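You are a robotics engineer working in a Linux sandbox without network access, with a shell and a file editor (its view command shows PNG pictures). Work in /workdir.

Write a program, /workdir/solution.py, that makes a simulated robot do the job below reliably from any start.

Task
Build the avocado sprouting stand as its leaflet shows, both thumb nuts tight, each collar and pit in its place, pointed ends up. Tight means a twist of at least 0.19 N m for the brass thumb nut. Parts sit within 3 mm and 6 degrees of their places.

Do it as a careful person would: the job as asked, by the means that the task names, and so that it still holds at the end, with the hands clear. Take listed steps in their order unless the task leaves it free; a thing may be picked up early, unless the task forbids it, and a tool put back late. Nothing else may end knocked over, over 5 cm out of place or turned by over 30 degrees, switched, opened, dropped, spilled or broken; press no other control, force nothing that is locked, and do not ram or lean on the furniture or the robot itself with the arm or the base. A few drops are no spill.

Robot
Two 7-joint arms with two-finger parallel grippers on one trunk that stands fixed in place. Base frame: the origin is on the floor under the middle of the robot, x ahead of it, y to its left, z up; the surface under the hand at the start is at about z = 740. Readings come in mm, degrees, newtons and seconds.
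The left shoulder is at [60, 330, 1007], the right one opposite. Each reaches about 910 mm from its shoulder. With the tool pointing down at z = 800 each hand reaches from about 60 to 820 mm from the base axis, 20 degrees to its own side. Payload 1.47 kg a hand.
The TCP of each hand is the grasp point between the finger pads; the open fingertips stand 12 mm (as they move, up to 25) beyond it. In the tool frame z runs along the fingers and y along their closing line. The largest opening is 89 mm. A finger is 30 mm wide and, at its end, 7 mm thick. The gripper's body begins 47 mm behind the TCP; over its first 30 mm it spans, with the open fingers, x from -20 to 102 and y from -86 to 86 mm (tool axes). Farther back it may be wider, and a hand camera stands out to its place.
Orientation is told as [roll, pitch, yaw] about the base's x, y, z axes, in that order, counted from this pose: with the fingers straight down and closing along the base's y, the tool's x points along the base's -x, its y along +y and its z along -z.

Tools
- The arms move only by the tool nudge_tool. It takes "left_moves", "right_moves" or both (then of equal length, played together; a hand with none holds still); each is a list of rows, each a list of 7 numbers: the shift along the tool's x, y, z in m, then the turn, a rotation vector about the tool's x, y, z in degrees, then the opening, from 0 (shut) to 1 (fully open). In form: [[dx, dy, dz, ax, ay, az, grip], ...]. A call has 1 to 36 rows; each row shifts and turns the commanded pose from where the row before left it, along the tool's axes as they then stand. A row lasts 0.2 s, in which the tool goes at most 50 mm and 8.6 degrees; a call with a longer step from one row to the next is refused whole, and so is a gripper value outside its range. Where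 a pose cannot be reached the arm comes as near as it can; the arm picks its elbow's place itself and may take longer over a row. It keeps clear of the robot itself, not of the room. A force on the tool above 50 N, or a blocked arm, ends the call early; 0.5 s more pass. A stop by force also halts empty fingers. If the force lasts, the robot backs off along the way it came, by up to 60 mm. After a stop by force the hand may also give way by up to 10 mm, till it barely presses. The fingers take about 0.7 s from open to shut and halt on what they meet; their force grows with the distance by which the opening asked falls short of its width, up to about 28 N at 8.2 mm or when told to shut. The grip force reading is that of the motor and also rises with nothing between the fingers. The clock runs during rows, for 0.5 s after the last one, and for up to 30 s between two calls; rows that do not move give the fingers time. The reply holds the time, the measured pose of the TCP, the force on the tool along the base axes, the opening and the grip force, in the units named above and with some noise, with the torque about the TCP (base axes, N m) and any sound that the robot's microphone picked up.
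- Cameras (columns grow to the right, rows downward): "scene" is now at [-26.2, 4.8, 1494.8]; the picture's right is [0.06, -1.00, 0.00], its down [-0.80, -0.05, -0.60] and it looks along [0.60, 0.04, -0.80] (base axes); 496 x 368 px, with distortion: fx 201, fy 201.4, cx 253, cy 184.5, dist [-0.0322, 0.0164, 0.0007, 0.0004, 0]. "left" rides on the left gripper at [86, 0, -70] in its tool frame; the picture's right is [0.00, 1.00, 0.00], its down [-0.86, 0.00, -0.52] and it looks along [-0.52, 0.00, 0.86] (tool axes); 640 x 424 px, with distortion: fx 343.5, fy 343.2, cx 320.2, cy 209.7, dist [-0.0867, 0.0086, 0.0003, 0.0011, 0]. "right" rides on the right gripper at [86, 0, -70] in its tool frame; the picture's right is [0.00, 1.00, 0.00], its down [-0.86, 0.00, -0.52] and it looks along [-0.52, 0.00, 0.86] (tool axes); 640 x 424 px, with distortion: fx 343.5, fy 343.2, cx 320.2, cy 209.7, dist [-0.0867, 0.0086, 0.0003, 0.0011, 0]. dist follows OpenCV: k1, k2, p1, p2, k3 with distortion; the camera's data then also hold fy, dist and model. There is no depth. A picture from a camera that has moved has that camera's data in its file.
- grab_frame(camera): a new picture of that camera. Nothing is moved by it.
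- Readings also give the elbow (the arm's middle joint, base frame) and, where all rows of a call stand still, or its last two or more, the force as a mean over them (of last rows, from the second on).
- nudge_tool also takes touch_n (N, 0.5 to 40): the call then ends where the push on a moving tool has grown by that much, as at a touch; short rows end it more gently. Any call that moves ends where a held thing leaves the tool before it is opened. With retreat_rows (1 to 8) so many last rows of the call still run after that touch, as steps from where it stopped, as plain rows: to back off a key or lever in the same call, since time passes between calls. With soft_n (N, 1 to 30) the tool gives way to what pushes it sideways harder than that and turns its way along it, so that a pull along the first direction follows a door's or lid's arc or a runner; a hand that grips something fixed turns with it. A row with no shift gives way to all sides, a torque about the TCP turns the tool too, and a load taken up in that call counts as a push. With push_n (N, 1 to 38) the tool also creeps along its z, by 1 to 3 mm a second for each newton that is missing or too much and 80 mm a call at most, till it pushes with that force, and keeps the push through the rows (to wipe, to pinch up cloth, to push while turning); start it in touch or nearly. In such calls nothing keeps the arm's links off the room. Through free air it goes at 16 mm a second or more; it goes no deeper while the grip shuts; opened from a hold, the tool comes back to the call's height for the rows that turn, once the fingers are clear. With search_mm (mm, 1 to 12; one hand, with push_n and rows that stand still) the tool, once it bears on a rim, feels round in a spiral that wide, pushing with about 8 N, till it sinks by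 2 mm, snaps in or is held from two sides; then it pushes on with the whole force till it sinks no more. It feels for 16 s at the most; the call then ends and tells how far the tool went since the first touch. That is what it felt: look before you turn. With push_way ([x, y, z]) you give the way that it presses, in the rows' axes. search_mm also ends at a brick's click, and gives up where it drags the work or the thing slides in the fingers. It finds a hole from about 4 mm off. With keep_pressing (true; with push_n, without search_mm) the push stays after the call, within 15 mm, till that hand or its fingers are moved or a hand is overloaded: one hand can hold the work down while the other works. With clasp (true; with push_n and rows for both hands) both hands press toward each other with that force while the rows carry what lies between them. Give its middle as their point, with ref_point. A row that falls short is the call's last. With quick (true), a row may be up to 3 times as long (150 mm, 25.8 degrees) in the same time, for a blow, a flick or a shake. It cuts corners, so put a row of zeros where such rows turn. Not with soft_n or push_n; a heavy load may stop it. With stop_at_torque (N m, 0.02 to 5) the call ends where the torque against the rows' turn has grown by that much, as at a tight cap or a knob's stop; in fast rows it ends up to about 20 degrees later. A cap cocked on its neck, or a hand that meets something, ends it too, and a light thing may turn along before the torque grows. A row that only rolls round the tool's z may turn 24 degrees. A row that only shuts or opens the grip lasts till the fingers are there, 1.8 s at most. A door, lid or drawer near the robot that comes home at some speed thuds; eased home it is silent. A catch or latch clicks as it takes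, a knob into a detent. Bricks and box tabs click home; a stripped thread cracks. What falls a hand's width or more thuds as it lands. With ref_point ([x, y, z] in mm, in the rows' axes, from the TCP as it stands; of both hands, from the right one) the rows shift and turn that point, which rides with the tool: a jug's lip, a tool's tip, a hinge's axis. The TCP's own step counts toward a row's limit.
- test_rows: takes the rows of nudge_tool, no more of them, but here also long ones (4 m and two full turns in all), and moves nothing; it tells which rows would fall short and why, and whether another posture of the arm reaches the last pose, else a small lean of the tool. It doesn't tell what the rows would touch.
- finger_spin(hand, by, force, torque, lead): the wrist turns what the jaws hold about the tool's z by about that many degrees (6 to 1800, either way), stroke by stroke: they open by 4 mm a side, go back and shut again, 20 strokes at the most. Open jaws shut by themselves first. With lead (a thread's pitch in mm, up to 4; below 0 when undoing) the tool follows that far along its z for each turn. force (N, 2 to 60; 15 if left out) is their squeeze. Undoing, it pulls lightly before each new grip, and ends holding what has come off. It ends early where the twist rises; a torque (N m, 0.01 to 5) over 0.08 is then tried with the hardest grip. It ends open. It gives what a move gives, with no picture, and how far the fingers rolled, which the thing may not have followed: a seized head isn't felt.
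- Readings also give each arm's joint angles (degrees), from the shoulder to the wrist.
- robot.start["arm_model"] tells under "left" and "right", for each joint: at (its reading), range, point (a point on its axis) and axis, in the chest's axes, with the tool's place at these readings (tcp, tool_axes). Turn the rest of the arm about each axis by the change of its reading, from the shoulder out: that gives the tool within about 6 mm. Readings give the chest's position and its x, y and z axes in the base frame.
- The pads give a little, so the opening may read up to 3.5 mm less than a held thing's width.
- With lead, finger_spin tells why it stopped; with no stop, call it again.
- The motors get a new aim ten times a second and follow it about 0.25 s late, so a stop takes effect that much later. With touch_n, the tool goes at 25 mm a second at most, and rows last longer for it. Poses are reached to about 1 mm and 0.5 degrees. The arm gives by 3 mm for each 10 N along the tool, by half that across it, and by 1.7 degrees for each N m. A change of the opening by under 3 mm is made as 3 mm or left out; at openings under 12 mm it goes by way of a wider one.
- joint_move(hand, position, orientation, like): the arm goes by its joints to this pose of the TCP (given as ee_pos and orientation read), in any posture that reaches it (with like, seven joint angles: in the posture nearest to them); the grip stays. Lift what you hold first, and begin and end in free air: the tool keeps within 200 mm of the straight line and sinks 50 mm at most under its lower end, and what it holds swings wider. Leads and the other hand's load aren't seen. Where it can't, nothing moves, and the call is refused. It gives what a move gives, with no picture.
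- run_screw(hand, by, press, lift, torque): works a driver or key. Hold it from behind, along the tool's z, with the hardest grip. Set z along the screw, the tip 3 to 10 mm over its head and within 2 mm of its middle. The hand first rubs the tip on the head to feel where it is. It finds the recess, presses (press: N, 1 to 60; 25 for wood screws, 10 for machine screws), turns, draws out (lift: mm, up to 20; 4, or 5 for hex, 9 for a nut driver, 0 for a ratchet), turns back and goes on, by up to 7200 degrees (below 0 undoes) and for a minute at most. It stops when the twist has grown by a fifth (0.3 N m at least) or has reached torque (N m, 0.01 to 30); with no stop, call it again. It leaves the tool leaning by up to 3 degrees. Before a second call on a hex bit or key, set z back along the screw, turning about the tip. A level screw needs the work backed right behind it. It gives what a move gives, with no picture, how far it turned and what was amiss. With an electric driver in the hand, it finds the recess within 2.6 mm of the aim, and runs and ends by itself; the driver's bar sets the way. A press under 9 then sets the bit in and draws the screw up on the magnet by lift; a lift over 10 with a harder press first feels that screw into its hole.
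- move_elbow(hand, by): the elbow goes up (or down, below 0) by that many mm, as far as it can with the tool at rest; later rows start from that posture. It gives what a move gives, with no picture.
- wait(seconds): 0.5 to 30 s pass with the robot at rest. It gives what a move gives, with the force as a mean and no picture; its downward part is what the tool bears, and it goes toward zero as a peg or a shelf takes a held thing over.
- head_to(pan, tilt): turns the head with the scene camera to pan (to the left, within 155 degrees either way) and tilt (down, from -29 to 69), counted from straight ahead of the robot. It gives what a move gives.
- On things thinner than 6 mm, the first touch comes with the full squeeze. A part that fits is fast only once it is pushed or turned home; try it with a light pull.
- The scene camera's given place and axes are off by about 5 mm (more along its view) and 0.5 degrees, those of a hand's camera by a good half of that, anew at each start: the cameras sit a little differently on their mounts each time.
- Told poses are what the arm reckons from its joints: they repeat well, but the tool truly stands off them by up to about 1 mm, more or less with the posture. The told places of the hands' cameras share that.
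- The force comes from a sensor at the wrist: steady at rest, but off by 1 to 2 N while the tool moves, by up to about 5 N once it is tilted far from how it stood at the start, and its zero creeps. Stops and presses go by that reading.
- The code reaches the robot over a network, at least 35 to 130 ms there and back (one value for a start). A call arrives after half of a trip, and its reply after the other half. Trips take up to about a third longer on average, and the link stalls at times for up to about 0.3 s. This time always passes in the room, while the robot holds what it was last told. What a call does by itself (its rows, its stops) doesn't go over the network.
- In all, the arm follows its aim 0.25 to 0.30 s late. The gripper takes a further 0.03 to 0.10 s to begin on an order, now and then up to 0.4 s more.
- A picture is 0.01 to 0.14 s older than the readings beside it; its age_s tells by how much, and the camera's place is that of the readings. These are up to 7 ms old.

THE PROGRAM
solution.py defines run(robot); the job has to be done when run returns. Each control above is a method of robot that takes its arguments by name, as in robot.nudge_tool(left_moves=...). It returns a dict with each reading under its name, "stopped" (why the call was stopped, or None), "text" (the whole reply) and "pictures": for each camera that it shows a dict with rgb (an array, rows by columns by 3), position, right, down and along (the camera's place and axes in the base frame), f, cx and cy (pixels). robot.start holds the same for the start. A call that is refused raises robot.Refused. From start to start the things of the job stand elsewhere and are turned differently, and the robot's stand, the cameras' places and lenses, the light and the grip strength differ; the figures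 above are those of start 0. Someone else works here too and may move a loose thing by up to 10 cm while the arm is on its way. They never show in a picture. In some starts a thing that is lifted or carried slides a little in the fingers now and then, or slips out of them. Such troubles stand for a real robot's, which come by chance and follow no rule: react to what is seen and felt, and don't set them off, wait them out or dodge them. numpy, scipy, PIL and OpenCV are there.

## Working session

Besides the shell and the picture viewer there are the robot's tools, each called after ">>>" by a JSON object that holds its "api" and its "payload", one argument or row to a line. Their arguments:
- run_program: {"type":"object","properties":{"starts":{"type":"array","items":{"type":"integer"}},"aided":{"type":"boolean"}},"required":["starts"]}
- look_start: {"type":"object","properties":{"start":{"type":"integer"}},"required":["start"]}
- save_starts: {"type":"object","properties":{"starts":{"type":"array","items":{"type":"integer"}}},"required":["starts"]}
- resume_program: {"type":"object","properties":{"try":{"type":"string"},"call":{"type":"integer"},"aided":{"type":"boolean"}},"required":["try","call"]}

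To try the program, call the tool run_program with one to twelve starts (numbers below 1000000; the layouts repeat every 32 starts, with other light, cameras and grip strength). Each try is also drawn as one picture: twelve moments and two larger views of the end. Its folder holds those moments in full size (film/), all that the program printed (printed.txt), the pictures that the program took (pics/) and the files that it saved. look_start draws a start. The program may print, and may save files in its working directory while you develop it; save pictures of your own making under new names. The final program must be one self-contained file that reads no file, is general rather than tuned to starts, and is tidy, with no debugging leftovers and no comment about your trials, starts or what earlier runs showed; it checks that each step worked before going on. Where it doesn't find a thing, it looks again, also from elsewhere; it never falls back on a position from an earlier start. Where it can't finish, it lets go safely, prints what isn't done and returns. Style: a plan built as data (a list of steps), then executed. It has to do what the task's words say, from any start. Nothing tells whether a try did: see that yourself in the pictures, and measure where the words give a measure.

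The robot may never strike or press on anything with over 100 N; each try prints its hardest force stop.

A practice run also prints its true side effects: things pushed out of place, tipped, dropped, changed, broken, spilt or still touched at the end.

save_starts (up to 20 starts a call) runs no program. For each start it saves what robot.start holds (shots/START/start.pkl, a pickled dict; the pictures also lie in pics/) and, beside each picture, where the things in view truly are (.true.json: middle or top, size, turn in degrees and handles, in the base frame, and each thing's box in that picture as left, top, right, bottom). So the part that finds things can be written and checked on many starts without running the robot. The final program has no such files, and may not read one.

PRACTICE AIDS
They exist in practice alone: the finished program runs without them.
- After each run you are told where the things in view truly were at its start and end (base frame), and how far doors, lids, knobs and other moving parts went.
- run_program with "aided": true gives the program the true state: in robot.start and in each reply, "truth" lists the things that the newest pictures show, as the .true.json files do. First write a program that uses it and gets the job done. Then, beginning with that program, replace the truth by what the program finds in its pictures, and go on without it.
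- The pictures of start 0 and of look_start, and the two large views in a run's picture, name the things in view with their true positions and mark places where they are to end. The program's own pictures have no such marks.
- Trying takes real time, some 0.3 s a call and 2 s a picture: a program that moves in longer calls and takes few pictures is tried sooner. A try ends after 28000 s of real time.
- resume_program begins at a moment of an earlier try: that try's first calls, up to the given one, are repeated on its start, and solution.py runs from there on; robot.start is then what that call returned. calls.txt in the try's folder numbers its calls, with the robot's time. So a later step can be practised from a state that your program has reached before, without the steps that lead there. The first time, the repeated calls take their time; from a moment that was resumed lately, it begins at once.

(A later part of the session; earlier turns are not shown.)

>>> {"api": "run_program", "payload": {
  "starts": [532,533,543,546,552,556,559,560],
  "aided": true
}}

```text
start 532: the program ran to its end; ended at 1701 s after 771 calls; force stops 0; side effects: none; picture: runs/053_start532/film.png
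truly, at the start (base frame, mm): sprouting stand base middle [643.0, -39.0, 751.0], turned -85.0 degrees; stand post middle [544.0, 199.0, 791.0], turned -85.0 degrees; stand post middle [548.0, 143.0, 791.0], turned -85.0 degrees; vase rail middle [457.0, -244.0, 758.0], turned -80.0 degrees; glass vase middle [618.0, 211.0, 790.0], turned -89.0 degrees; white pit collar middle [569.0, -373.0, 749.0], turned -64.0 degrees; bare avocado pit middle [708.0, -334.0, 809.0], turned -66.0 degrees; glass vase middle [526.0, 281.0, 790.0], turned 20.0 degrees; teal pit collar middle [445.0, -324.0, 749.0], turned 99.0 degrees; sprouted avocado pit middle [733.0, -389.0, 807.0], turned -66.0 degrees; glass vase middle [746.0, -97.0, 790.0], turned -77.0 degrees; yellow pit collar middle [598.0, -260.0, 749.0], turned 90.0 degrees; leafy avocado pit middle [666.0, -426.0, 753.0], turned -2.0 degrees; bamboo stake middle [747.0, -421.0, 852.0], turned -66.0 degrees; brass thumb nut middle [414.0, 153.0, 748.0], turned 14.0 degrees; brass thumb nut middle [733.0, -24.0, 748.0], turned -55.0 degrees
truly, at the end (base frame, mm): sprouting stand base middle [644.0, -39.0, 751.0], turned -86.0 degrees; stand post middle [653.0, -169.0, 793.0], turned -89.0 degrees; stand post middle [636.0, 90.0, 793.0], turned 2.0 degrees; vase rail middle [645.0, -39.0, 824.0], turned -86.0 degrees; glass vase middle [644.0, -39.0, 806.0], turned -117.0 degrees; white pit collar middle [640.0, 38.0, 857.0], turned -15.0 degrees; bare avocado pit middle [640.0, 38.0, 874.0], turned 13.0 degrees; glass vase middle [639.0, 38.0, 806.0], turned -39.0 degrees; teal pit collar middle [644.0, -39.0, 857.0], turned 147.0 degrees; sprouted avocado pit middle [644.0, -39.0, 871.0], turned 88.0 degrees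; glass vase middle [650.0, -117.0, 806.0], turned -28.0 degrees; yellow pit collar middle [650.0, -116.0, 857.0], turned 139.0 degrees; leafy avocado pit middle [649.0, -118.0, 893.0], turned -105.0 degrees; bamboo stake middle [668.0, -77.0, 846.0], turned -93.0 degrees; brass thumb nut middle [636.0, 90.0, 837.0], turned 3.0 degrees; brass thumb nut middle [653.0, -169.0, 837.0], turned -18.0 degrees
Trouble with the vase at NEW: the part slipped out of the fingers.
Trouble with the sprouted pit: the part does not sit right.
Trouble with the stake: the part is not where it was seen.
Trouble with the stake: the part slipped out of the fingers.
Trouble with the stake: the part slipped out of the fingers.
The stand is built.

start 533: the program ran to its end; ended at 1569 s after 677 calls; force stops 0; side effects: none; picture: runs/053_start533/film.png
truly, at the start (base frame, mm): sprouting stand base middle [634.0, 31.0, 751.0], turned -90.0 degrees; stand post middle [535.0, 291.0, 791.0], turned -90.0 degrees; stand post middle [534.0, 235.0, 791.0], turned -90.0 degrees; vase rail middle [461.0, -235.0, 754.0], turned 77.0 degrees; glass vase middle [684.0, 233.0, 790.0], turned 176.0 degrees; white pit collar middle [635.0, -383.0, 749.0], turned 76.0 degrees; bare avocado pit middle [725.0, -283.0, 809.0], turned -90.0 degrees; glass vase middle [421.0, 245.0, 790.0], turned -145.0 degrees; teal pit collar middle [615.0, -196.0, 749.0], turned -108.0 degrees; sprouted avocado pit middle [725.0, -343.0, 807.0], turned -90.0 degrees; glass vase middle [730.0, -1.0, 790.0], turned 26.0 degrees; yellow pit collar middle [732.0, -132.0, 749.0], turned -149.0 degrees; leafy avocado pit middle [665.0, -311.0, 758.0], turned -18.0 degrees; bamboo stake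 middle [725.0, -378.0, 852.0], turned -90.0 degrees; brass thumb nut middle [719.0, 311.0, 748.0], turned -107.0 degrees; brass thumb nut middle [664.0, 310.0, 748.0], turned 20.0 degrees
truly, at the end (base frame, mm): sprouting stand base middle [633.0, 31.0, 751.0], turned -90.0 degrees; stand post middle [633.0, -99.0, 793.0], turned -93.0 degrees; stand post middle [632.0, 161.0, 793.0], turned -2.0 degrees; vase rail middle [633.0, 32.0, 824.0], turned -90.0 degrees; glass vase middle [633.0, 31.0, 806.0], turned 162.0 degrees; white pit collar middle [633.0, 109.0, 857.0], turned 137.0 degrees; bare avocado pit middle [632.0, 109.0, 874.0], turned -104.0 degrees; glass vase middle [632.0, 110.0, 806.0], turned 174.0 degrees; teal pit collar middle [632.0, 31.0, 857.0], turned -92.0 degrees; sprouted avocado pit middle [632.0, 31.0, 871.0], turned 135.0 degrees; glass vase middle [633.0, -47.0, 806.0], turned 37.0 degrees; yellow pit collar middle [632.0, -46.0, 857.0], turned -43.0 degrees; leafy avocado pit middle [633.0, -45.0, 893.0], turned 69.0 degrees; bamboo stake middle [653.0, -7.0, 846.0], turned -31.0 degrees; brass thumb nut middle [632.0, 161.0, 837.0], turned -164.0 degrees; brass thumb nut middle [633.0, -99.0, 837.0], turned -38.0 degrees
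truly, parts that move: brown carton left bottom flap turns from 90 (shut) to 0 (open) degrees: 0 at the start, 0 to 0 on the way, 0 at the end
Trouble with the sprouted pit: the part does not sit right.
Trouble with the leafy pit: the part does not sit right.
Trouble with the last check: the part does not sit right.
Trouble with the last check: the part does not sit right.
Trouble with the last check: the part does not sit right.
The stand is built.

start 543: the program ran to its end; ended at 1127 s after 470 calls; force stops 0; side effects: none; picture: runs/053_start543/film.png
truly, at the start (base frame, mm): sprouting stand base middle [646.0, 190.0, 751.0], turned -90.0 degrees; stand post middle [525.0, 447.0, 791.0], turned -75.0 degrees; stand post middle [539.0, 393.0, 791.0], turned -75.0 degrees; vase rail middle [488.0, 57.0, 761.0], turned 110.0 degrees; glass vase middle [346.0, 472.0, 790.0], turned 60.0 degrees; white pit collar middle [622.0, -160.0, 749.0], turned -43.0 degrees; bare avocado pit middle [741.0, -85.0, 809.0], turned -90.0 degrees; glass vase middle [352.0, 239.0, 790.0], turned 75.0 degrees; teal pit collar middle [649.0, -24.0, 749.0], turned -99.0 degrees; sprouted avocado pit middle [741.0, -145.0, 807.0], turned -90.0 degrees; glass vase middle [725.0, 448.0, 790.0], turned -143.0 degrees; yellow pit collar middle [742.0, 84.0, 749.0], turned -178.0 degrees; leafy avocado pit middle [829.0, -214.0, 755.0], turned 8.0 degrees; bamboo stake middle [741.0, -180.0, 852.0], turned -90.0 degrees; brass thumb nut middle [428.0, 534.0, 748.0], turned -167.0 degrees; brass thumb nut middle [739.0, 320.0, 748.0], turned -93.0 degrees
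truly, at the end (base frame, mm): sprouting stand base middle [646.0, 190.0, 751.0], turned -90.0 degrees; stand post middle [645.0, 60.0, 793.0], turned -93.0 degrees; stand post middle [647.0, 320.0, 793.0], turned -3.0 degrees; vase rail middle [646.0, 190.0, 824.0], turned -90.0 degrees; glass vase middle [646.0, 189.0, 806.0], turned 0.0 degrees; white pit collar middle [647.0, 269.0, 857.0], turned 4.0 degrees; bare avocado pit middle [647.0, 269.0, 874.0], turned -15.0 degrees; glass vase middle [646.0, 268.0, 806.0], turned 27.0 degrees; teal pit collar middle [647.0, 190.0, 857.0], turned -90.0 degrees; sprouted avocado pit middle [647.0, 190.0, 871.0], turned -45.0 degrees; glass vase middle [646.0, 112.0, 806.0], turned 143.0 degrees; yellow pit collar middle [646.0, 111.0, 857.0], turned 121.0 degrees; leafy avocado pit middle [646.0, 113.0, 893.0], turned 84.0 degrees; bamboo stake middle [667.0, 151.0, 846.0], turned -165.0 degrees; brass thumb nut middle [647.0, 320.0, 837.0], turned 150.0 degrees; brass thumb nut middle [645.0, 60.0, 837.0], turned 163.0 degrees
Trouble with the teal collar: the fingers did not close on the part.
Trouble with the leafy pit: the part does not sit right.
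The stand is built.

start 546: the program ran to its end; ended at 1303 s after 529 calls; force stops 0; side effects: none; picture: runs/053_start546/film.png
truly, at the start (base frame, mm): sprouting stand base middle [649.0, -10.0, 751.0], turned -89.0 degrees; stand post middle [522.0, 237.0, 791.0], turned -99.0 degrees; stand post middle [513.0, 182.0, 791.0], turned -99.0 degrees; vase rail middle [442.0, -61.0, 755.0], turned -58.0 degrees; glass vase middle [599.0, 292.0, 790.0], turned -170.0 degrees; white pit collar middle [484.0, -372.0, 749.0], turned -95.0 degrees; bare avocado pit middle [725.0, -290.0, 809.0], turned -97.0 degrees; glass vase middle [402.0, 127.0, 790.0], turned 54.0 degrees; teal pit collar middle [565.0, -316.0, 749.0], turned 146.0 degrees; sprouted avocado pit middle [718.0, -350.0, 807.0], turned -97.0 degrees; glass vase middle [785.0, 279.0, 790.0], turned -165.0 degrees; yellow pit collar middle [745.0, -149.0, 749.0], turned 92.0 degrees; leafy avocado pit middle [499.0, -266.0, 758.0], turned 141.0 degrees; bamboo stake middle [714.0, -385.0, 852.0], turned -97.0 degrees; brass thumb nut middle [339.0, 282.0, 748.0], turned 26.0 degrees; brass thumb nut middle [591.0, 221.0, 748.0], turned -116.0 degrees
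truly, at the end (base frame, mm): sprouting stand base middle [648.0, -10.0, 751.0], turned -89.0 degrees; stand post middle [650.0, -140.0, 793.0], turned 178.0 degrees; stand post middle [647.0, 120.0, 793.0], turned -2.0 degrees; vase rail middle [649.0, -9.0, 824.0], turned -89.0 degrees; glass vase middle [649.0, -10.0, 806.0], turned 147.0 degrees; white pit collar middle [647.0, 67.0, 857.0], turned -49.0 degrees; bare avocado pit middle [647.0, 67.0, 874.0], turned -96.0 degrees; glass vase middle [647.0, 68.0, 806.0], turned 21.0 degrees; teal pit collar middle [649.0, -9.0, 857.0], turned -168.0 degrees; sprouted avocado pit middle [649.0, -9.0, 871.0], turned -8.0 degrees; glass vase middle [650.0, -88.0, 806.0], turned -18.0 degrees; yellow pit collar middle [650.0, -88.0, 857.0], turned -167.0 degrees; leafy avocado pit middle [649.0, -86.0, 893.0], turned 138.0 degrees; bamboo stake middle [670.0, -48.0, 846.0], turned -159.0 degrees; brass thumb nut middle [647.0, 120.0, 837.0], turned 13.0 degrees; brass thumb nut middle [650.0, -140.0, 837.0], turned -101.0 degrees
Trouble with the vase at IN LEAF: the part slipped out of the fingers.
Trouble with the leafy pit: the part has shifted.
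Trouble with the stake: the stand is not where it was.
The stand is built.

start 552: the program ran to its end; ended at 1303 s after 535 calls; force stops 0; side effects: none; picture: runs/053_start552/film.png
truly, at the start (base frame, mm): sprouting stand base middle [654.0, -18.0, 751.0], turned -95.0 degrees; stand post middle [548.0, 254.0, 791.0], turned -87.0 degrees; stand post middle [551.0, 198.0, 791.0], turned -87.0 degrees; vase rail middle [541.0, -74.0, 762.0], turned 92.0 degrees; glass vase middle [748.0, -90.0, 790.0], turned 89.0 degrees; white pit collar middle [544.0, -269.0, 749.0], turned 11.0 degrees; bare avocado pit middle [731.0, -342.0, 809.0], turned -93.0 degrees; glass vase middle [675.0, 184.0, 790.0], turned -85.0 degrees; teal pit collar middle [545.0, -381.0, 749.0], turned -29.0 degrees; sprouted avocado pit middle [728.0, -402.0, 807.0], turned -93.0 degrees; glass vase middle [415.0, 61.0, 790.0], turned -178.0 degrees; yellow pit collar middle [395.0, -80.0, 749.0], turned -97.0 degrees; leafy avocado pit middle [787.0, -478.0, 755.0], turned -33.0 degrees; bamboo stake middle [726.0, -437.0, 852.0], turned -93.0 degrees; brass thumb nut middle [689.0, 309.0, 748.0], turned -118.0 degrees; brass thumb nut middle [627.0, 262.0, 748.0], turned 179.0 degrees
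truly, at the end (base frame, mm): sprouting stand base middle [654.0, -18.0, 751.0], turned -95.0 degrees; stand post middle [644.0, -148.0, 793.0], turned -97.0 degrees; stand post middle [664.0, 111.0, 793.0], turned -97.0 degrees; vase rail middle [654.0, -18.0, 824.0], turned -95.0 degrees; glass vase middle [647.0, -96.0, 806.0], turned 131.0 degrees; white pit collar middle [660.0, 61.0, 857.0], turned 35.0 degrees; bare avocado pit middle [660.0, 61.0, 874.0], turned -9.0 degrees; glass vase middle [654.0, -19.0, 806.0], turned -119.0 degrees; teal pit collar middle [654.0, -18.0, 857.0], turned 11.0 degrees; sprouted avocado pit middle [654.0, -18.0, 871.0], turned -9.0 degrees; glass vase middle [660.0, 60.0, 806.0], turned 148.0 degrees; yellow pit collar middle [647.0, -96.0, 857.0], turned -104.0 degrees; leafy avocado pit middle [648.0, -96.0, 893.0], turned 33.0 degrees; bamboo stake middle [672.0, -59.0, 846.0], turned -38.0 degrees; brass thumb nut middle [664.0, 111.0, 837.0], turned -153.0 degrees; brass thumb nut middle [644.0, -148.0, 837.0], turned 98.0 degrees
Trouble with the yellow collar: the part is not where it was seen.
Trouble with the bare pit: the part does not sit right.
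Trouble with the leafy pit: the part does not sit right.
The stand is built.

start 556: the program ran to its end; ended at 1134 s after 456 calls; force stops 0; side effects: none; picture: runs/053_start556/film.png
truly, at the start (base frame, mm): sprouting stand base middle [682.0, 60.0, 751.0], turned -79.0 degrees; stand post middle [501.0, 264.0, 791.0], turned -103.0 degrees; stand post middle [489.0, 210.0, 791.0], turned -103.0 degrees; vase rail middle [437.0, 7.0, 759.0], turned 155.0 degrees; glass vase middle [408.0, 190.0, 790.0], turned -101.0 degrees; white pit collar middle [657.0, -335.0, 749.0], turned -6.0 degrees; bare avocado pit middle [736.0, -300.0, 809.0], turned -88.0 degrees; glass vase middle [638.0, 379.0, 790.0], turned -149.0 degrees; teal pit collar middle [437.0, -267.0, 749.0], turned 41.0 degrees; sprouted avocado pit middle [738.0, -360.0, 807.0], turned -88.0 degrees; glass vase middle [734.0, 259.0, 790.0], turned -25.0 degrees; yellow pit collar middle [408.0, 64.0, 749.0], turned -58.0 degrees; leafy avocado pit middle [609.0, -202.0, 755.0], turned 1.0 degrees; brass thumb nut middle [380.0, 270.0, 748.0], turned 30.0 degrees; brass thumb nut middle [461.0, 333.0, 748.0], turned 92.0 degrees; post holder middle [495.0, 237.0, 750.0], turned -103.0 degrees
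truly, at the end (base frame, mm): sprouting stand base middle [682.0, 59.0, 751.0], turned -79.0 degrees; stand post middle [657.0, 187.0, 793.0], turned -172.0 degrees; stand post middle [707.0, -68.0, 793.0], turned -82.0 degrees; vase rail middle [682.0, 60.0, 824.0], turned -79.0 degrees; glass vase middle [667.0, 136.0, 806.0], turned -135.0 degrees; white pit collar middle [668.0, 136.0, 857.0], turned 35.0 degrees; bare avocado pit middle [668.0, 136.0, 874.0], turned -107.0 degrees; glass vase middle [682.0, 59.0, 806.0], turned 177.0 degrees; teal pit collar middle [683.0, 59.0, 857.0], turned 67.0 degrees; sprouted avocado pit middle [683.0, 59.0, 871.0], turned 0.0 degrees; glass vase middle [697.0, -17.0, 806.0], turned -74.0 degrees; yellow pit collar middle [697.0, -17.0, 857.0], turned -46.0 degrees; leafy avocado pit middle [698.0, -16.0, 893.0], turned 65.0 degrees; bamboo stake middle [710.0, 25.0, 846.0], turned -105.0 degrees; brass thumb nut middle [707.0, -68.0, 837.0], turned -32.0 degrees; brass thumb nut middle [657.0, 187.0, 837.0], turned 61.0 degrees
truly, parts that move: brown carton left bottom flap turns from 90 (shut) to 0 (open) degrees: 0 at the start, 0 to 0 on the way, 0 at the end
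Trouble with the stake: the stand is not where it was.
The stand is built.

start 559: the program ran to its end; ended at 1237 s after 499 calls; force stops 0; side effects: none; picture: runs/053_start559/film.png
truly, at the start (base frame, mm): sprouting stand base middle [672.0, -27.0, 751.0], turned -96.0 degrees; stand post middle [577.0, 284.0, 791.0], turned -94.0 degrees; stand post middle [573.0, 228.0, 791.0], turned -94.0 degrees; vase rail middle [473.0, -25.0, 754.0], turned 68.0 degrees; glass vase middle [760.0, 299.0, 790.0], turned -161.0 degrees; white pit collar middle [631.0, -355.0, 749.0], turned 129.0 degrees; bare avocado pit middle [741.0, -285.0, 809.0], turned -90.0 degrees; glass vase middle [449.0, 222.0, 790.0], turned -104.0 degrees; teal pit collar middle [644.0, -258.0, 749.0], turned -84.0 degrees; sprouted avocado pit middle [741.0, -345.0, 807.0], turned -90.0 degrees; glass vase middle [692.0, 218.0, 790.0], turned -46.0 degrees; yellow pit collar middle [547.0, -236.0, 749.0], turned -81.0 degrees; leafy avocado pit middle [796.0, -282.0, 758.0], turned 175.0 degrees; bamboo stake middle [741.0, -380.0, 852.0], turned -90.0 degrees; brass thumb nut middle [497.0, 308.0, 748.0], turned -31.0 degrees; brass thumb nut middle [616.0, 342.0, 748.0], turned 100.0 degrees
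truly, at the end (base frame, mm): sprouting stand base middle [672.0, -26.0, 751.0], turned -96.0 degrees; stand post middle [658.0, -156.0, 793.0], turned -99.0 degrees; stand post middle [686.0, 103.0, 793.0], turned -9.0 degrees; vase rail middle [672.0, -26.0, 824.0], turned -96.0 degrees; glass vase middle [664.0, -105.0, 806.0], turned 150.0 degrees; white pit collar middle [680.0, 52.0, 857.0], turned 138.0 degrees; bare avocado pit middle [680.0, 52.0, 874.0], turned -97.0 degrees; glass vase middle [680.0, 51.0, 806.0], turned -155.0 degrees; teal pit collar middle [672.0, -26.0, 857.0], turned -46.0 degrees; sprouted avocado pit middle [672.0, -26.0, 871.0], turned -4.0 degrees; glass vase middle [672.0, -26.0, 806.0], turned -85.0 degrees; yellow pit collar middle [664.0, -104.0, 857.0], turned -57.0 degrees; leafy avocado pit middle [664.0, -102.0, 893.0], turned 69.0 degrees; bamboo stake middle [689.0, -68.0, 846.0], turned -43.0 degrees; brass thumb nut middle [686.0, 103.0, 837.0], turned -67.0 degrees; brass thumb nut middle [658.0, -156.0, 837.0], turned -8.0 degrees
The stand is built.

start 560: the program ran to its end; ended at 1020 s after 442 calls; force stops 0; side effects: none; picture: runs/053_start560/film.png
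truly, at the start (base frame, mm): sprouting stand base middle [646.0, -110.0, 751.0], turned -90.0 degrees; stand post middle [412.0, 40.0, 791.0], turned -77.0 degrees; stand post middle [425.0, -15.0, 791.0], turned -77.0 degrees; vase rail middle [558.0, -135.0, 759.0], turned 89.0 degrees; glass vase middle [737.0, -26.0, 790.0], turned 47.0 degrees; white pit collar middle [522.0, -411.0, 749.0], turned 15.0 degrees; bare avocado pit middle [717.0, -385.0, 809.0], turned -86.0 degrees; glass vase middle [625.0, 86.0, 790.0], turned 86.0 degrees; teal pit collar middle [615.0, -367.0, 749.0], turned 16.0 degrees; sprouted avocado pit middle [721.0, -445.0, 807.0], turned -86.0 degrees; glass vase middle [706.0, 110.0, 790.0], turned -169.0 degrees; yellow pit collar middle [345.0, -210.0, 749.0], turned -169.0 degrees; leafy avocado pit middle [817.0, -417.0, 755.0], turned -154.0 degrees; bamboo stake middle [723.0, -481.0, 852.0], turned -86.0 degrees; brass thumb nut middle [338.0, 173.0, 748.0], turned 102.0 degrees; brass thumb nut middle [638.0, 175.0, 748.0], turned -150.0 degrees
truly, at the end (base frame, mm): sprouting stand base middle [666.0, -108.0, 751.0], turned -91.0 degrees; stand post middle [664.0, -238.0, 793.0], turned -93.0 degrees; stand post middle [668.0, 22.0, 793.0], turned -3.0 degrees; vase rail middle [666.0, -108.0, 824.0], turned -91.0 degrees; glass vase middle [666.0, -108.0, 806.0], turned 93.0 degrees; white pit collar middle [668.0, -30.0, 857.0], turned 75.0 degrees; bare avocado pit middle [668.0, -30.0, 874.0], turned -100.0 degrees; glass vase middle [667.0, -31.0, 806.0], turned 76.0 degrees; teal pit collar middle [666.0, -107.0, 857.0], turned 45.0 degrees; sprouted avocado pit middle [666.0, -107.0, 871.0], turned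 3.0 degrees; glass vase middle [664.0, -186.0, 806.0], turned -134.0 degrees; yellow pit collar middle [664.0, -186.0, 857.0], turned -151.0 degrees; leafy avocado pit middle [664.0, -183.0, 893.0], turned 115.0 degrees; bamboo stake middle [686.0, -147.0, 846.0], turned -13.0 degrees; brass thumb nut middle [668.0, 22.0, 837.0], turned 85.0 degrees; brass thumb nut middle [664.0, -238.0, 837.0], turned 73.0 degrees
Trouble with the vase at SPROUTED: the part has shifted.
The stand is built.
```

```bash
cd /workdir && cp solution_046.py solution.py; grep -h -c "^VIEWS" runs/05[3-9]*/log.txt | tr '\n' ' '
```

```text
10 13 7 6 8 6 6 6 
```

```bash
cd /workdir; md5sum solution.py solution_046.py; ls; ls dev; wc -l solution.py; cat dev/build.sh; cat dev/x_views.py; cat src/75_looking.py
```

```text
371c748f59fed96bcbed4a466ad39b86  solution.py
371c748f59fed96bcbed4a466ad39b86  solution_046.py
dev
log.txt
pics
runs
scenes
shots
solution.py
solution_035.py
solution_040.py
solution_046.py
src
src_035
src_040
src_045
src_046
start0
tools_summ.py
basic.py
build.sh
cal.pkl
cam.py
collect.py
crop.py
ed.py
ends.py
ends.txt
env.py
graze1.txt
graze2.txt
held.py
holds.py
layouts.pkl
lean1.py
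leans.py
lg.sh
mix1.txt
mk_scenes.py
mont.py
moves.py
offsets.py
pairs.py
probe.py
r313.py
resume.py
show.py
side.py
sum.py
t_base.py
t_cal.py
t_cal2.py
t_cal3.py
t_cal4.py
t_cast.py
t_colour.py
t_corner.py
t_dist.py
t_egg.py
t_examine.py
t_find.py
t_fing.py
t_fing2.py
t_fit.py
t_flip.py
t_fuzz.py
t_geo.py
t_graze.py
t_h2.py
t_held.py
t_hold.py
t_hole.py
t_hook.py
t_lay.py
t_leaf.py
t_lying.py
t_map.py
t_meas.py
t_miss.py
t_mix.py
t_mixmap.py
t_now.py
t_nut.py
t_pin.py
t_pine.py
t_plan.py
t_rail.py
t_rake.py
t_side.py
t_sit.py
t_stake.py
t_stem.py
t_step.py
t_stock.py
t_survey.py
t_table.py
t_tilt.py
t_tip.py
t_tip2.py
t_tmp.py
t_tone.py
t_v.py
t_why.py
tail.py
tilts.sh
truth.py
vases.py
x_drop.py
x_end.py
x_insert.py
x_leafy.py
x_pits.py
x_rake.py
x_views.py
2662 solution.py
#!/bin/bash
# build.sh [dev [extra python]]
cd /workdir; python - "$@" <<'P'
import glob,sys
parts=[open(f).read().strip('\n') for f in sorted(glob.glob('src/*.py'))]
s=parts[0]+'\n\n'+'\n\n\n'.join(parts[1:])+'\n'
if len(sys.argv)>1: s+=open('dev/tail.py').read()+'\n'+'\n'.join(sys.argv[2:])+'\n'
compile(s,'solution.py','exec'); open('solution.py','w').write(s); print(len(s.splitlines()),'lines')
P
def _aslant(self, pit):
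    point = moved(pit.pose, (0, 0, PIT_BELLY)) + (135 if pit.kind is PITS["leafy"] else 50) * UP
    hand=self.nearer_hand(point); tw=sorted((-140,-110,-70,70,110,140),reverse=hand.twist(hand.aim)>0)
    P=dict(zip(tw,self.look_around(hand, point, tw, -20)))
    log('VIEWS',NAME[id(pit.kind)],hand.name,{k:p.n for k,p in P.items()},_tt(pit))
    return [P[k] for k in tw if abs(k)==110]
Builder.look_aslant=_aslant
# ---------------------------------------------------------------- getting about and looking

SIDE_VIEWS = (-110, 110)
SHIFT = 4.0  # a part that shows farther than this from where it was thought to be has moved


class Lookout:
    """Moves the hands over the table and keeps the scene up to date with their cameras."""

    def __init__(self, robot, places):
        self.link = Link(robot)
        self.hands = [Hand(self.link, "left", 1), Hand(self.link, "right", -1)]
        self.scene = Scene(places)
        self.planner = Planner(self.scene, self.hands)
        self.stand_just_found = False
        self.shifts = itertools.cycle(((-40, 60), (40, -50), (0, 0), (-90, -40), (20, 110)))

    def lose(self, part, why):
        if part is self.scene.base:
            part.doubtful = True
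        else:
            self.scene.forget(part)
        return Trouble(why)

    def shifted_off(self, part):
        part.doubtful |= tilt(part.pose) > 45
        return Trouble("the part has shifted")

    def check_grip(self, hand, stopped=None):
        if hand.part and (hand.opening < hand.asked + 2.5 or "left the tool" in (stopped or "")):
            part, hand.part, hand.way_out = hand.part, None, UP
            part.pose = hand.pose @ hand.hold
            raise self.lose(part, "the part slipped out of the fingers")

    def loosen_up(self, hand):
        """Give an arm a roomy posture again. A wrist that is bent to its end gets free by turning the tool upright."""
        for _ in range(3):
            hand.play(self.planner.route(hand, hand.rest))
            if hand.pose[2, 3] > hand.rest[2, 3] - 20:
                break
            hand.move(frame(hand.aim[:3, 3] + 30 * UP, tool_turn(tool_angles(hand.aim[:3, :3])[0], 0)))
        hand.reset()

    def travel(self, hand, goal):
        if hand.cramped() and not hand.part:
            self.loosen_up(hand)
        stopped = hand.play(self.planner.route(hand, goal))
        self.check_grip(hand, stopped)
        miss = as_six(inverse(goal) @ hand.pose)
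        if stopped or np.linalg.norm(miss[:3]) > 6 or np.linalg.norm(miss[3:]) > 3:
            hand.strained = True
            raise Trouble(f"the {hand.name} hand did not get to its pose ({stopped or 'out of reach'})")

    def park(self, hand):
        if gap(hand.aim, hand.parking) > 20:
            self.travel(hand, hand.parking)

    def go(self, hand, goal):
        """Take a hand to a pose by a free way, with the other hand out of it."""
        self.park(self.hands[hand is self.hands[0]])
        self.travel(hand, goal)

    def look_from(self, hand, tool):
        """A picture from this pose, or from as near as the arm and the things around allow."""
        hand.asked = FULL_OPENING
        tool = hand.within_reach(tool, 20)
        while min(self.scene.clearance(moved(tool, gripper_cloud(round(FULL_OPENING)))), self.scene.headroom(hand.forearm(tool))) < 18:
            tool = hand.within_reach(shifted(tool, 10 * UP), 20)
        self.go(hand, tool)
        return hand.picture()

    def look_around(self, hand, point, twists, pitch=0.0):
        """Pictures from several sides, with the fingers over a point."""
        ahead = heading(point - hand.shoulder) + 180
        twists = sorted(twists, reverse=hand.twist(hand.aim) > 0)
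        return [self.look_from(hand, frame(point, tool_turn(ahead + twist, pitch))) for twist in twists]

    def nearer_hand(self, point):
        """The hand that is nearer to a point; one that is out of its parking place counts as a little nearer."""
        return min(self.hands, key=lambda hand: np.linalg.norm(point - hand.shoulder) - 40 * (gap(hand.aim, hand.parking) > 20))

    def look_over(self, part):
        """Pictures of a part from above and from several sides."""
        cloud = moved(part.pose, part.kind.cloud)
        point = np.r_[cloud[:, :2].mean(0), cloud[:, 2].max() + 60]
        return self.look_around(self.nearer_hand(point), point, (-100, 0, 100))

    def look_aslant(self, pit):
        """Pictures of a seated pit from its sides, which show how it leans. The fingers stay above any leaves."""
        point = moved(pit.pose, (0, 0, PIT_BELLY)) + (135 if pit.kind is PITS["leafy"] else 50) * UP
        return self.look_around(self.nearer_hand(point), point, SIDE_VIEWS, -20)

    def overview(self, shift=(0, 0)):
        """Pictures straight down on the whole table."""
        turn = tool_turn(180, 31)
        return [self.look_from(hand, frame((x + shift[0], (y + shift[1]) * hand.side, 1150) - turn @ CAMERA_SEAT, turn))
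                for hand in self.hands for x, y in ((450, 330), (740, 330), (690, 50), (450, 50))]

    def find_base(self):
        """Look over the table, from other places each time, till the stand's base shows. Gives its pose and the pictures."""
        for shift in ((0, 0), *itertools.islice(self.shifts, 3)):
            pictures = self.overview(shift)
            for pose in self.scene.chart(pictures).find_base():
                return flat(*pose[:2, 3], TABLE, heading(pose[:, 0])), pictures
        raise Trouble("the stand's base is not in sight")

    def survey(self):
        """Find the stand's base, calibrate the cameras on it and find the parts."""
        for hand in self.hands:
            hand.set_opening(FULL_OPENING)
            hand.reset()
        base, pictures = self.find_base()
        around = [picture for hand in self.hands[::-1]
                  for picture in self.look_around(hand, np.r_[base[:2, 3], 985], (-135, -45, 45, 135))]
        base, agreement = calibrate(around + pictures[2:4] + pictures[6:8], [hand.mount for hand in self.hands], base)
        if agreement < 0.5:
            raise Trouble("the cameras' views of the base do not agree")
        for hand in self.hands:
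            hand.aim = hand.pose
        for picture in pictures:
            picture.recalibrated()
        self.scene.base = self.scene.add(BASE, Views(pictures + around).facing(BASE, base))
        self.scene.take_stock(pictures + around)

    def look_for(self, kind):
        """The loose things of a kind. If any part is missing, the table is looked over again, then the spot where it was lost."""
        mirages = []
        for part in list(self.scene.things):
            if part.doubtful and not part.lost and not self.examine(part):
                self.scene.forget(part)
        for _ in range(4):
            for part in self.scene.take_stock(self.overview(next(self.shifts)), mirages) if self.scene.incomplete(kind) else ():
                if not self.examine(part):
                    self.scene.things.remove(part)
                    mirages.append(part)
            while self.scene.shadows:
                shadow = self.scene.shadows.pop()
                if self.scene.missing(shadow.kind) and not self.examine(self.scene.add(shadow.kind, shadow.pose, doubtful=True)):
                    self.scene.things.pop()
            if self.scene.loose(kind):
                return self.scene.loose(kind)
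        raise Trouble("the part is nowhere in sight")

    def examine(self, part):
        """Find out from close by how a part lies that may have fallen or rolled. Gives whether it is there."""
        for _ in range(2):
            before, pictures = part.pose, self.look_over(part)
            pose, merit = self.scene.search(self.scene.views(pictures, part), part.kind, before)
            if merit < part.kind.seen:
                return False
            part.pose = pose
            if gap(pose, before) < 50:
                break
        if part.kind is RAIL:
            views = self.scene.views(pictures, part)
            part.pose = views.facing(RAIL, part.pose, QUARTERS)
            part.overturned = views.stake_hole(RAIL, part.pose) != QUARTERS[0]
        part.doubtful = False
        return True

    def look_at(self, hand, part):
        """Measure a loose part from where the hand is. Gives how far it is from where it was thought to be, or None if unseen."""
        kind, picture = self.scene.kind_of(part), hand.picture()
        leeway = 0.02 if kind is not RAIL and tilt(part.pose) < 2 else 1.5 if kind is RAIL or kind.layer == "pit" else 0.4
        pose, merit = self.scene.views([picture], part).study(kind, part.pose, (6, 6, leeway, leeway, leeway, 4))
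        if merit < kind.glimpsed:
            return None
        shift = float(np.linalg.norm(moved(pose, (0, 0, kind.middle)) - moved(part.pose, (0, 0, kind.middle))))
        if shift > SHIFT or not picture.flat:
            self.scene.carry(part, pose)
        return shift

    def measure_stand(self, pictures):
        """Take a new measure of the stand. Gives whether the pictures show it near where it was."""
        base = self.scene.base
        pose, agreement = self.scene.views(pictures, base).measure(self.scene.kind_of(base), base.pose, (2, 2, 0.01, 0.01, 0.01, 0.8))
        if agreement > 0.5 and (gap(pose, base.pose) > 5 or not pictures[0].flat):
            self.scene.carry(base, pose)
        return agreement > 0.5 or agreement > 0.3 and gap(pose, base.pose) < 1.5

    def check_stand(self, picture):
        if not self.measure_stand([picture]) and not self.stand_just_found:
            self.scene.base.doubtful = True
            raise Trouble("the stand is not where it was")

    def find_stand(self):
        """Look for the stand after it has been shifted."""
        base = self.scene.base
        if not self.measure_stand(self.look_over(base)):
            pose, _ = self.find_base()
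            self.scene.carry(base, max((pose, pose @ flat(0, 0, 0, 180)), key=lambda trial: trial[:3, 0] @ base.pose[:3, 0]))
            if not self.measure_stand(self.look_over(base)):
                raise Trouble("the stand is not in sight")
        base.doubtful, self.stand_just_found = False, True

    def measure_collar(self, pit_place, pictures):
        """The seat that a pit's collar offers, as the pictures show it."""
        collar = min((thing for thing in self.scene.things if thing.kind in COLLARS.values()),
                     key=lambda thing: gap(thing.pose, self.scene.base.pose @ pit_place))
        upright = flat(*collar.pose[:2, 3], TABLE + COLLAR_Z)
        pose, agreement = self.scene.views(pictures, collar).measure(collar.kind, upright, (1.5, 1.5, 0.02, 0.02, 0.02, 1))
        if agreement > 0.4:
            depth = unit(pictures[0].pose[:3, 2] * (1, 1, 0)) * pictures[0].flat
            collar.pose = shifted(pose, depth * (depth @ (upright - pose)[:3, 3]))
        return frame((*collar.pose[:2, 3], TABLE + PIT_Z), self.scene.base.pose[:3, :3])

    def sits_right(self, part, pictures, lean):
        """Whether the pictures show a built-in part in its place. Its pose is noted if they show it at all."""
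        self.measure_stand(pictures)
        views, middle = self.scene.views(pictures, part), (0, 0, part.kind.middle)
        goal = self.measure_collar(part.goal, pictures) if part.kind.layer == "pit" else self.scene.base.pose @ part.goal
        supposed = frame(goal[:3, 3], swing(part.pose[:3, 2], UP) @ part.pose[:3, :3])
        if part.kind.layer == "pit":
            pose, merit = views.study(part.kind, supposed, (1, 1, 1, 8, 8, 8))
        else:
            pose, merit = views.as_supposed(part.kind, supposed)
        if merit < part.kind.seen or part.kind is RAIL and views.stake_hole(RAIL, pose) != QUARTERS[0]:
            return False
        part.pose = pose
        return np.linalg.norm(moved(pose, middle) - moved(goal, middle)) < 3 and tilt(pose) < lean

    def confirm(self, part, lean, hand=None):
        """Make sure that a part sits in its place, at first from where a hand is; if it doesn't, it counts as loose again."""
        pit = part.kind.layer == "pit"
        if hand and not pit and self.sits_right(part, [hand.picture()], lean):
            return
        if self.sits_right(part, self.look_aslant(part) if pit else self.look_over(part), lean):
            return
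        part.goal, part.doubtful = None, not pit or gap(part.pose, self.scene.base.pose @ part.goal) > 3 or tilt(part.pose) < lean
        raise Trouble("the part does not sit right")
```

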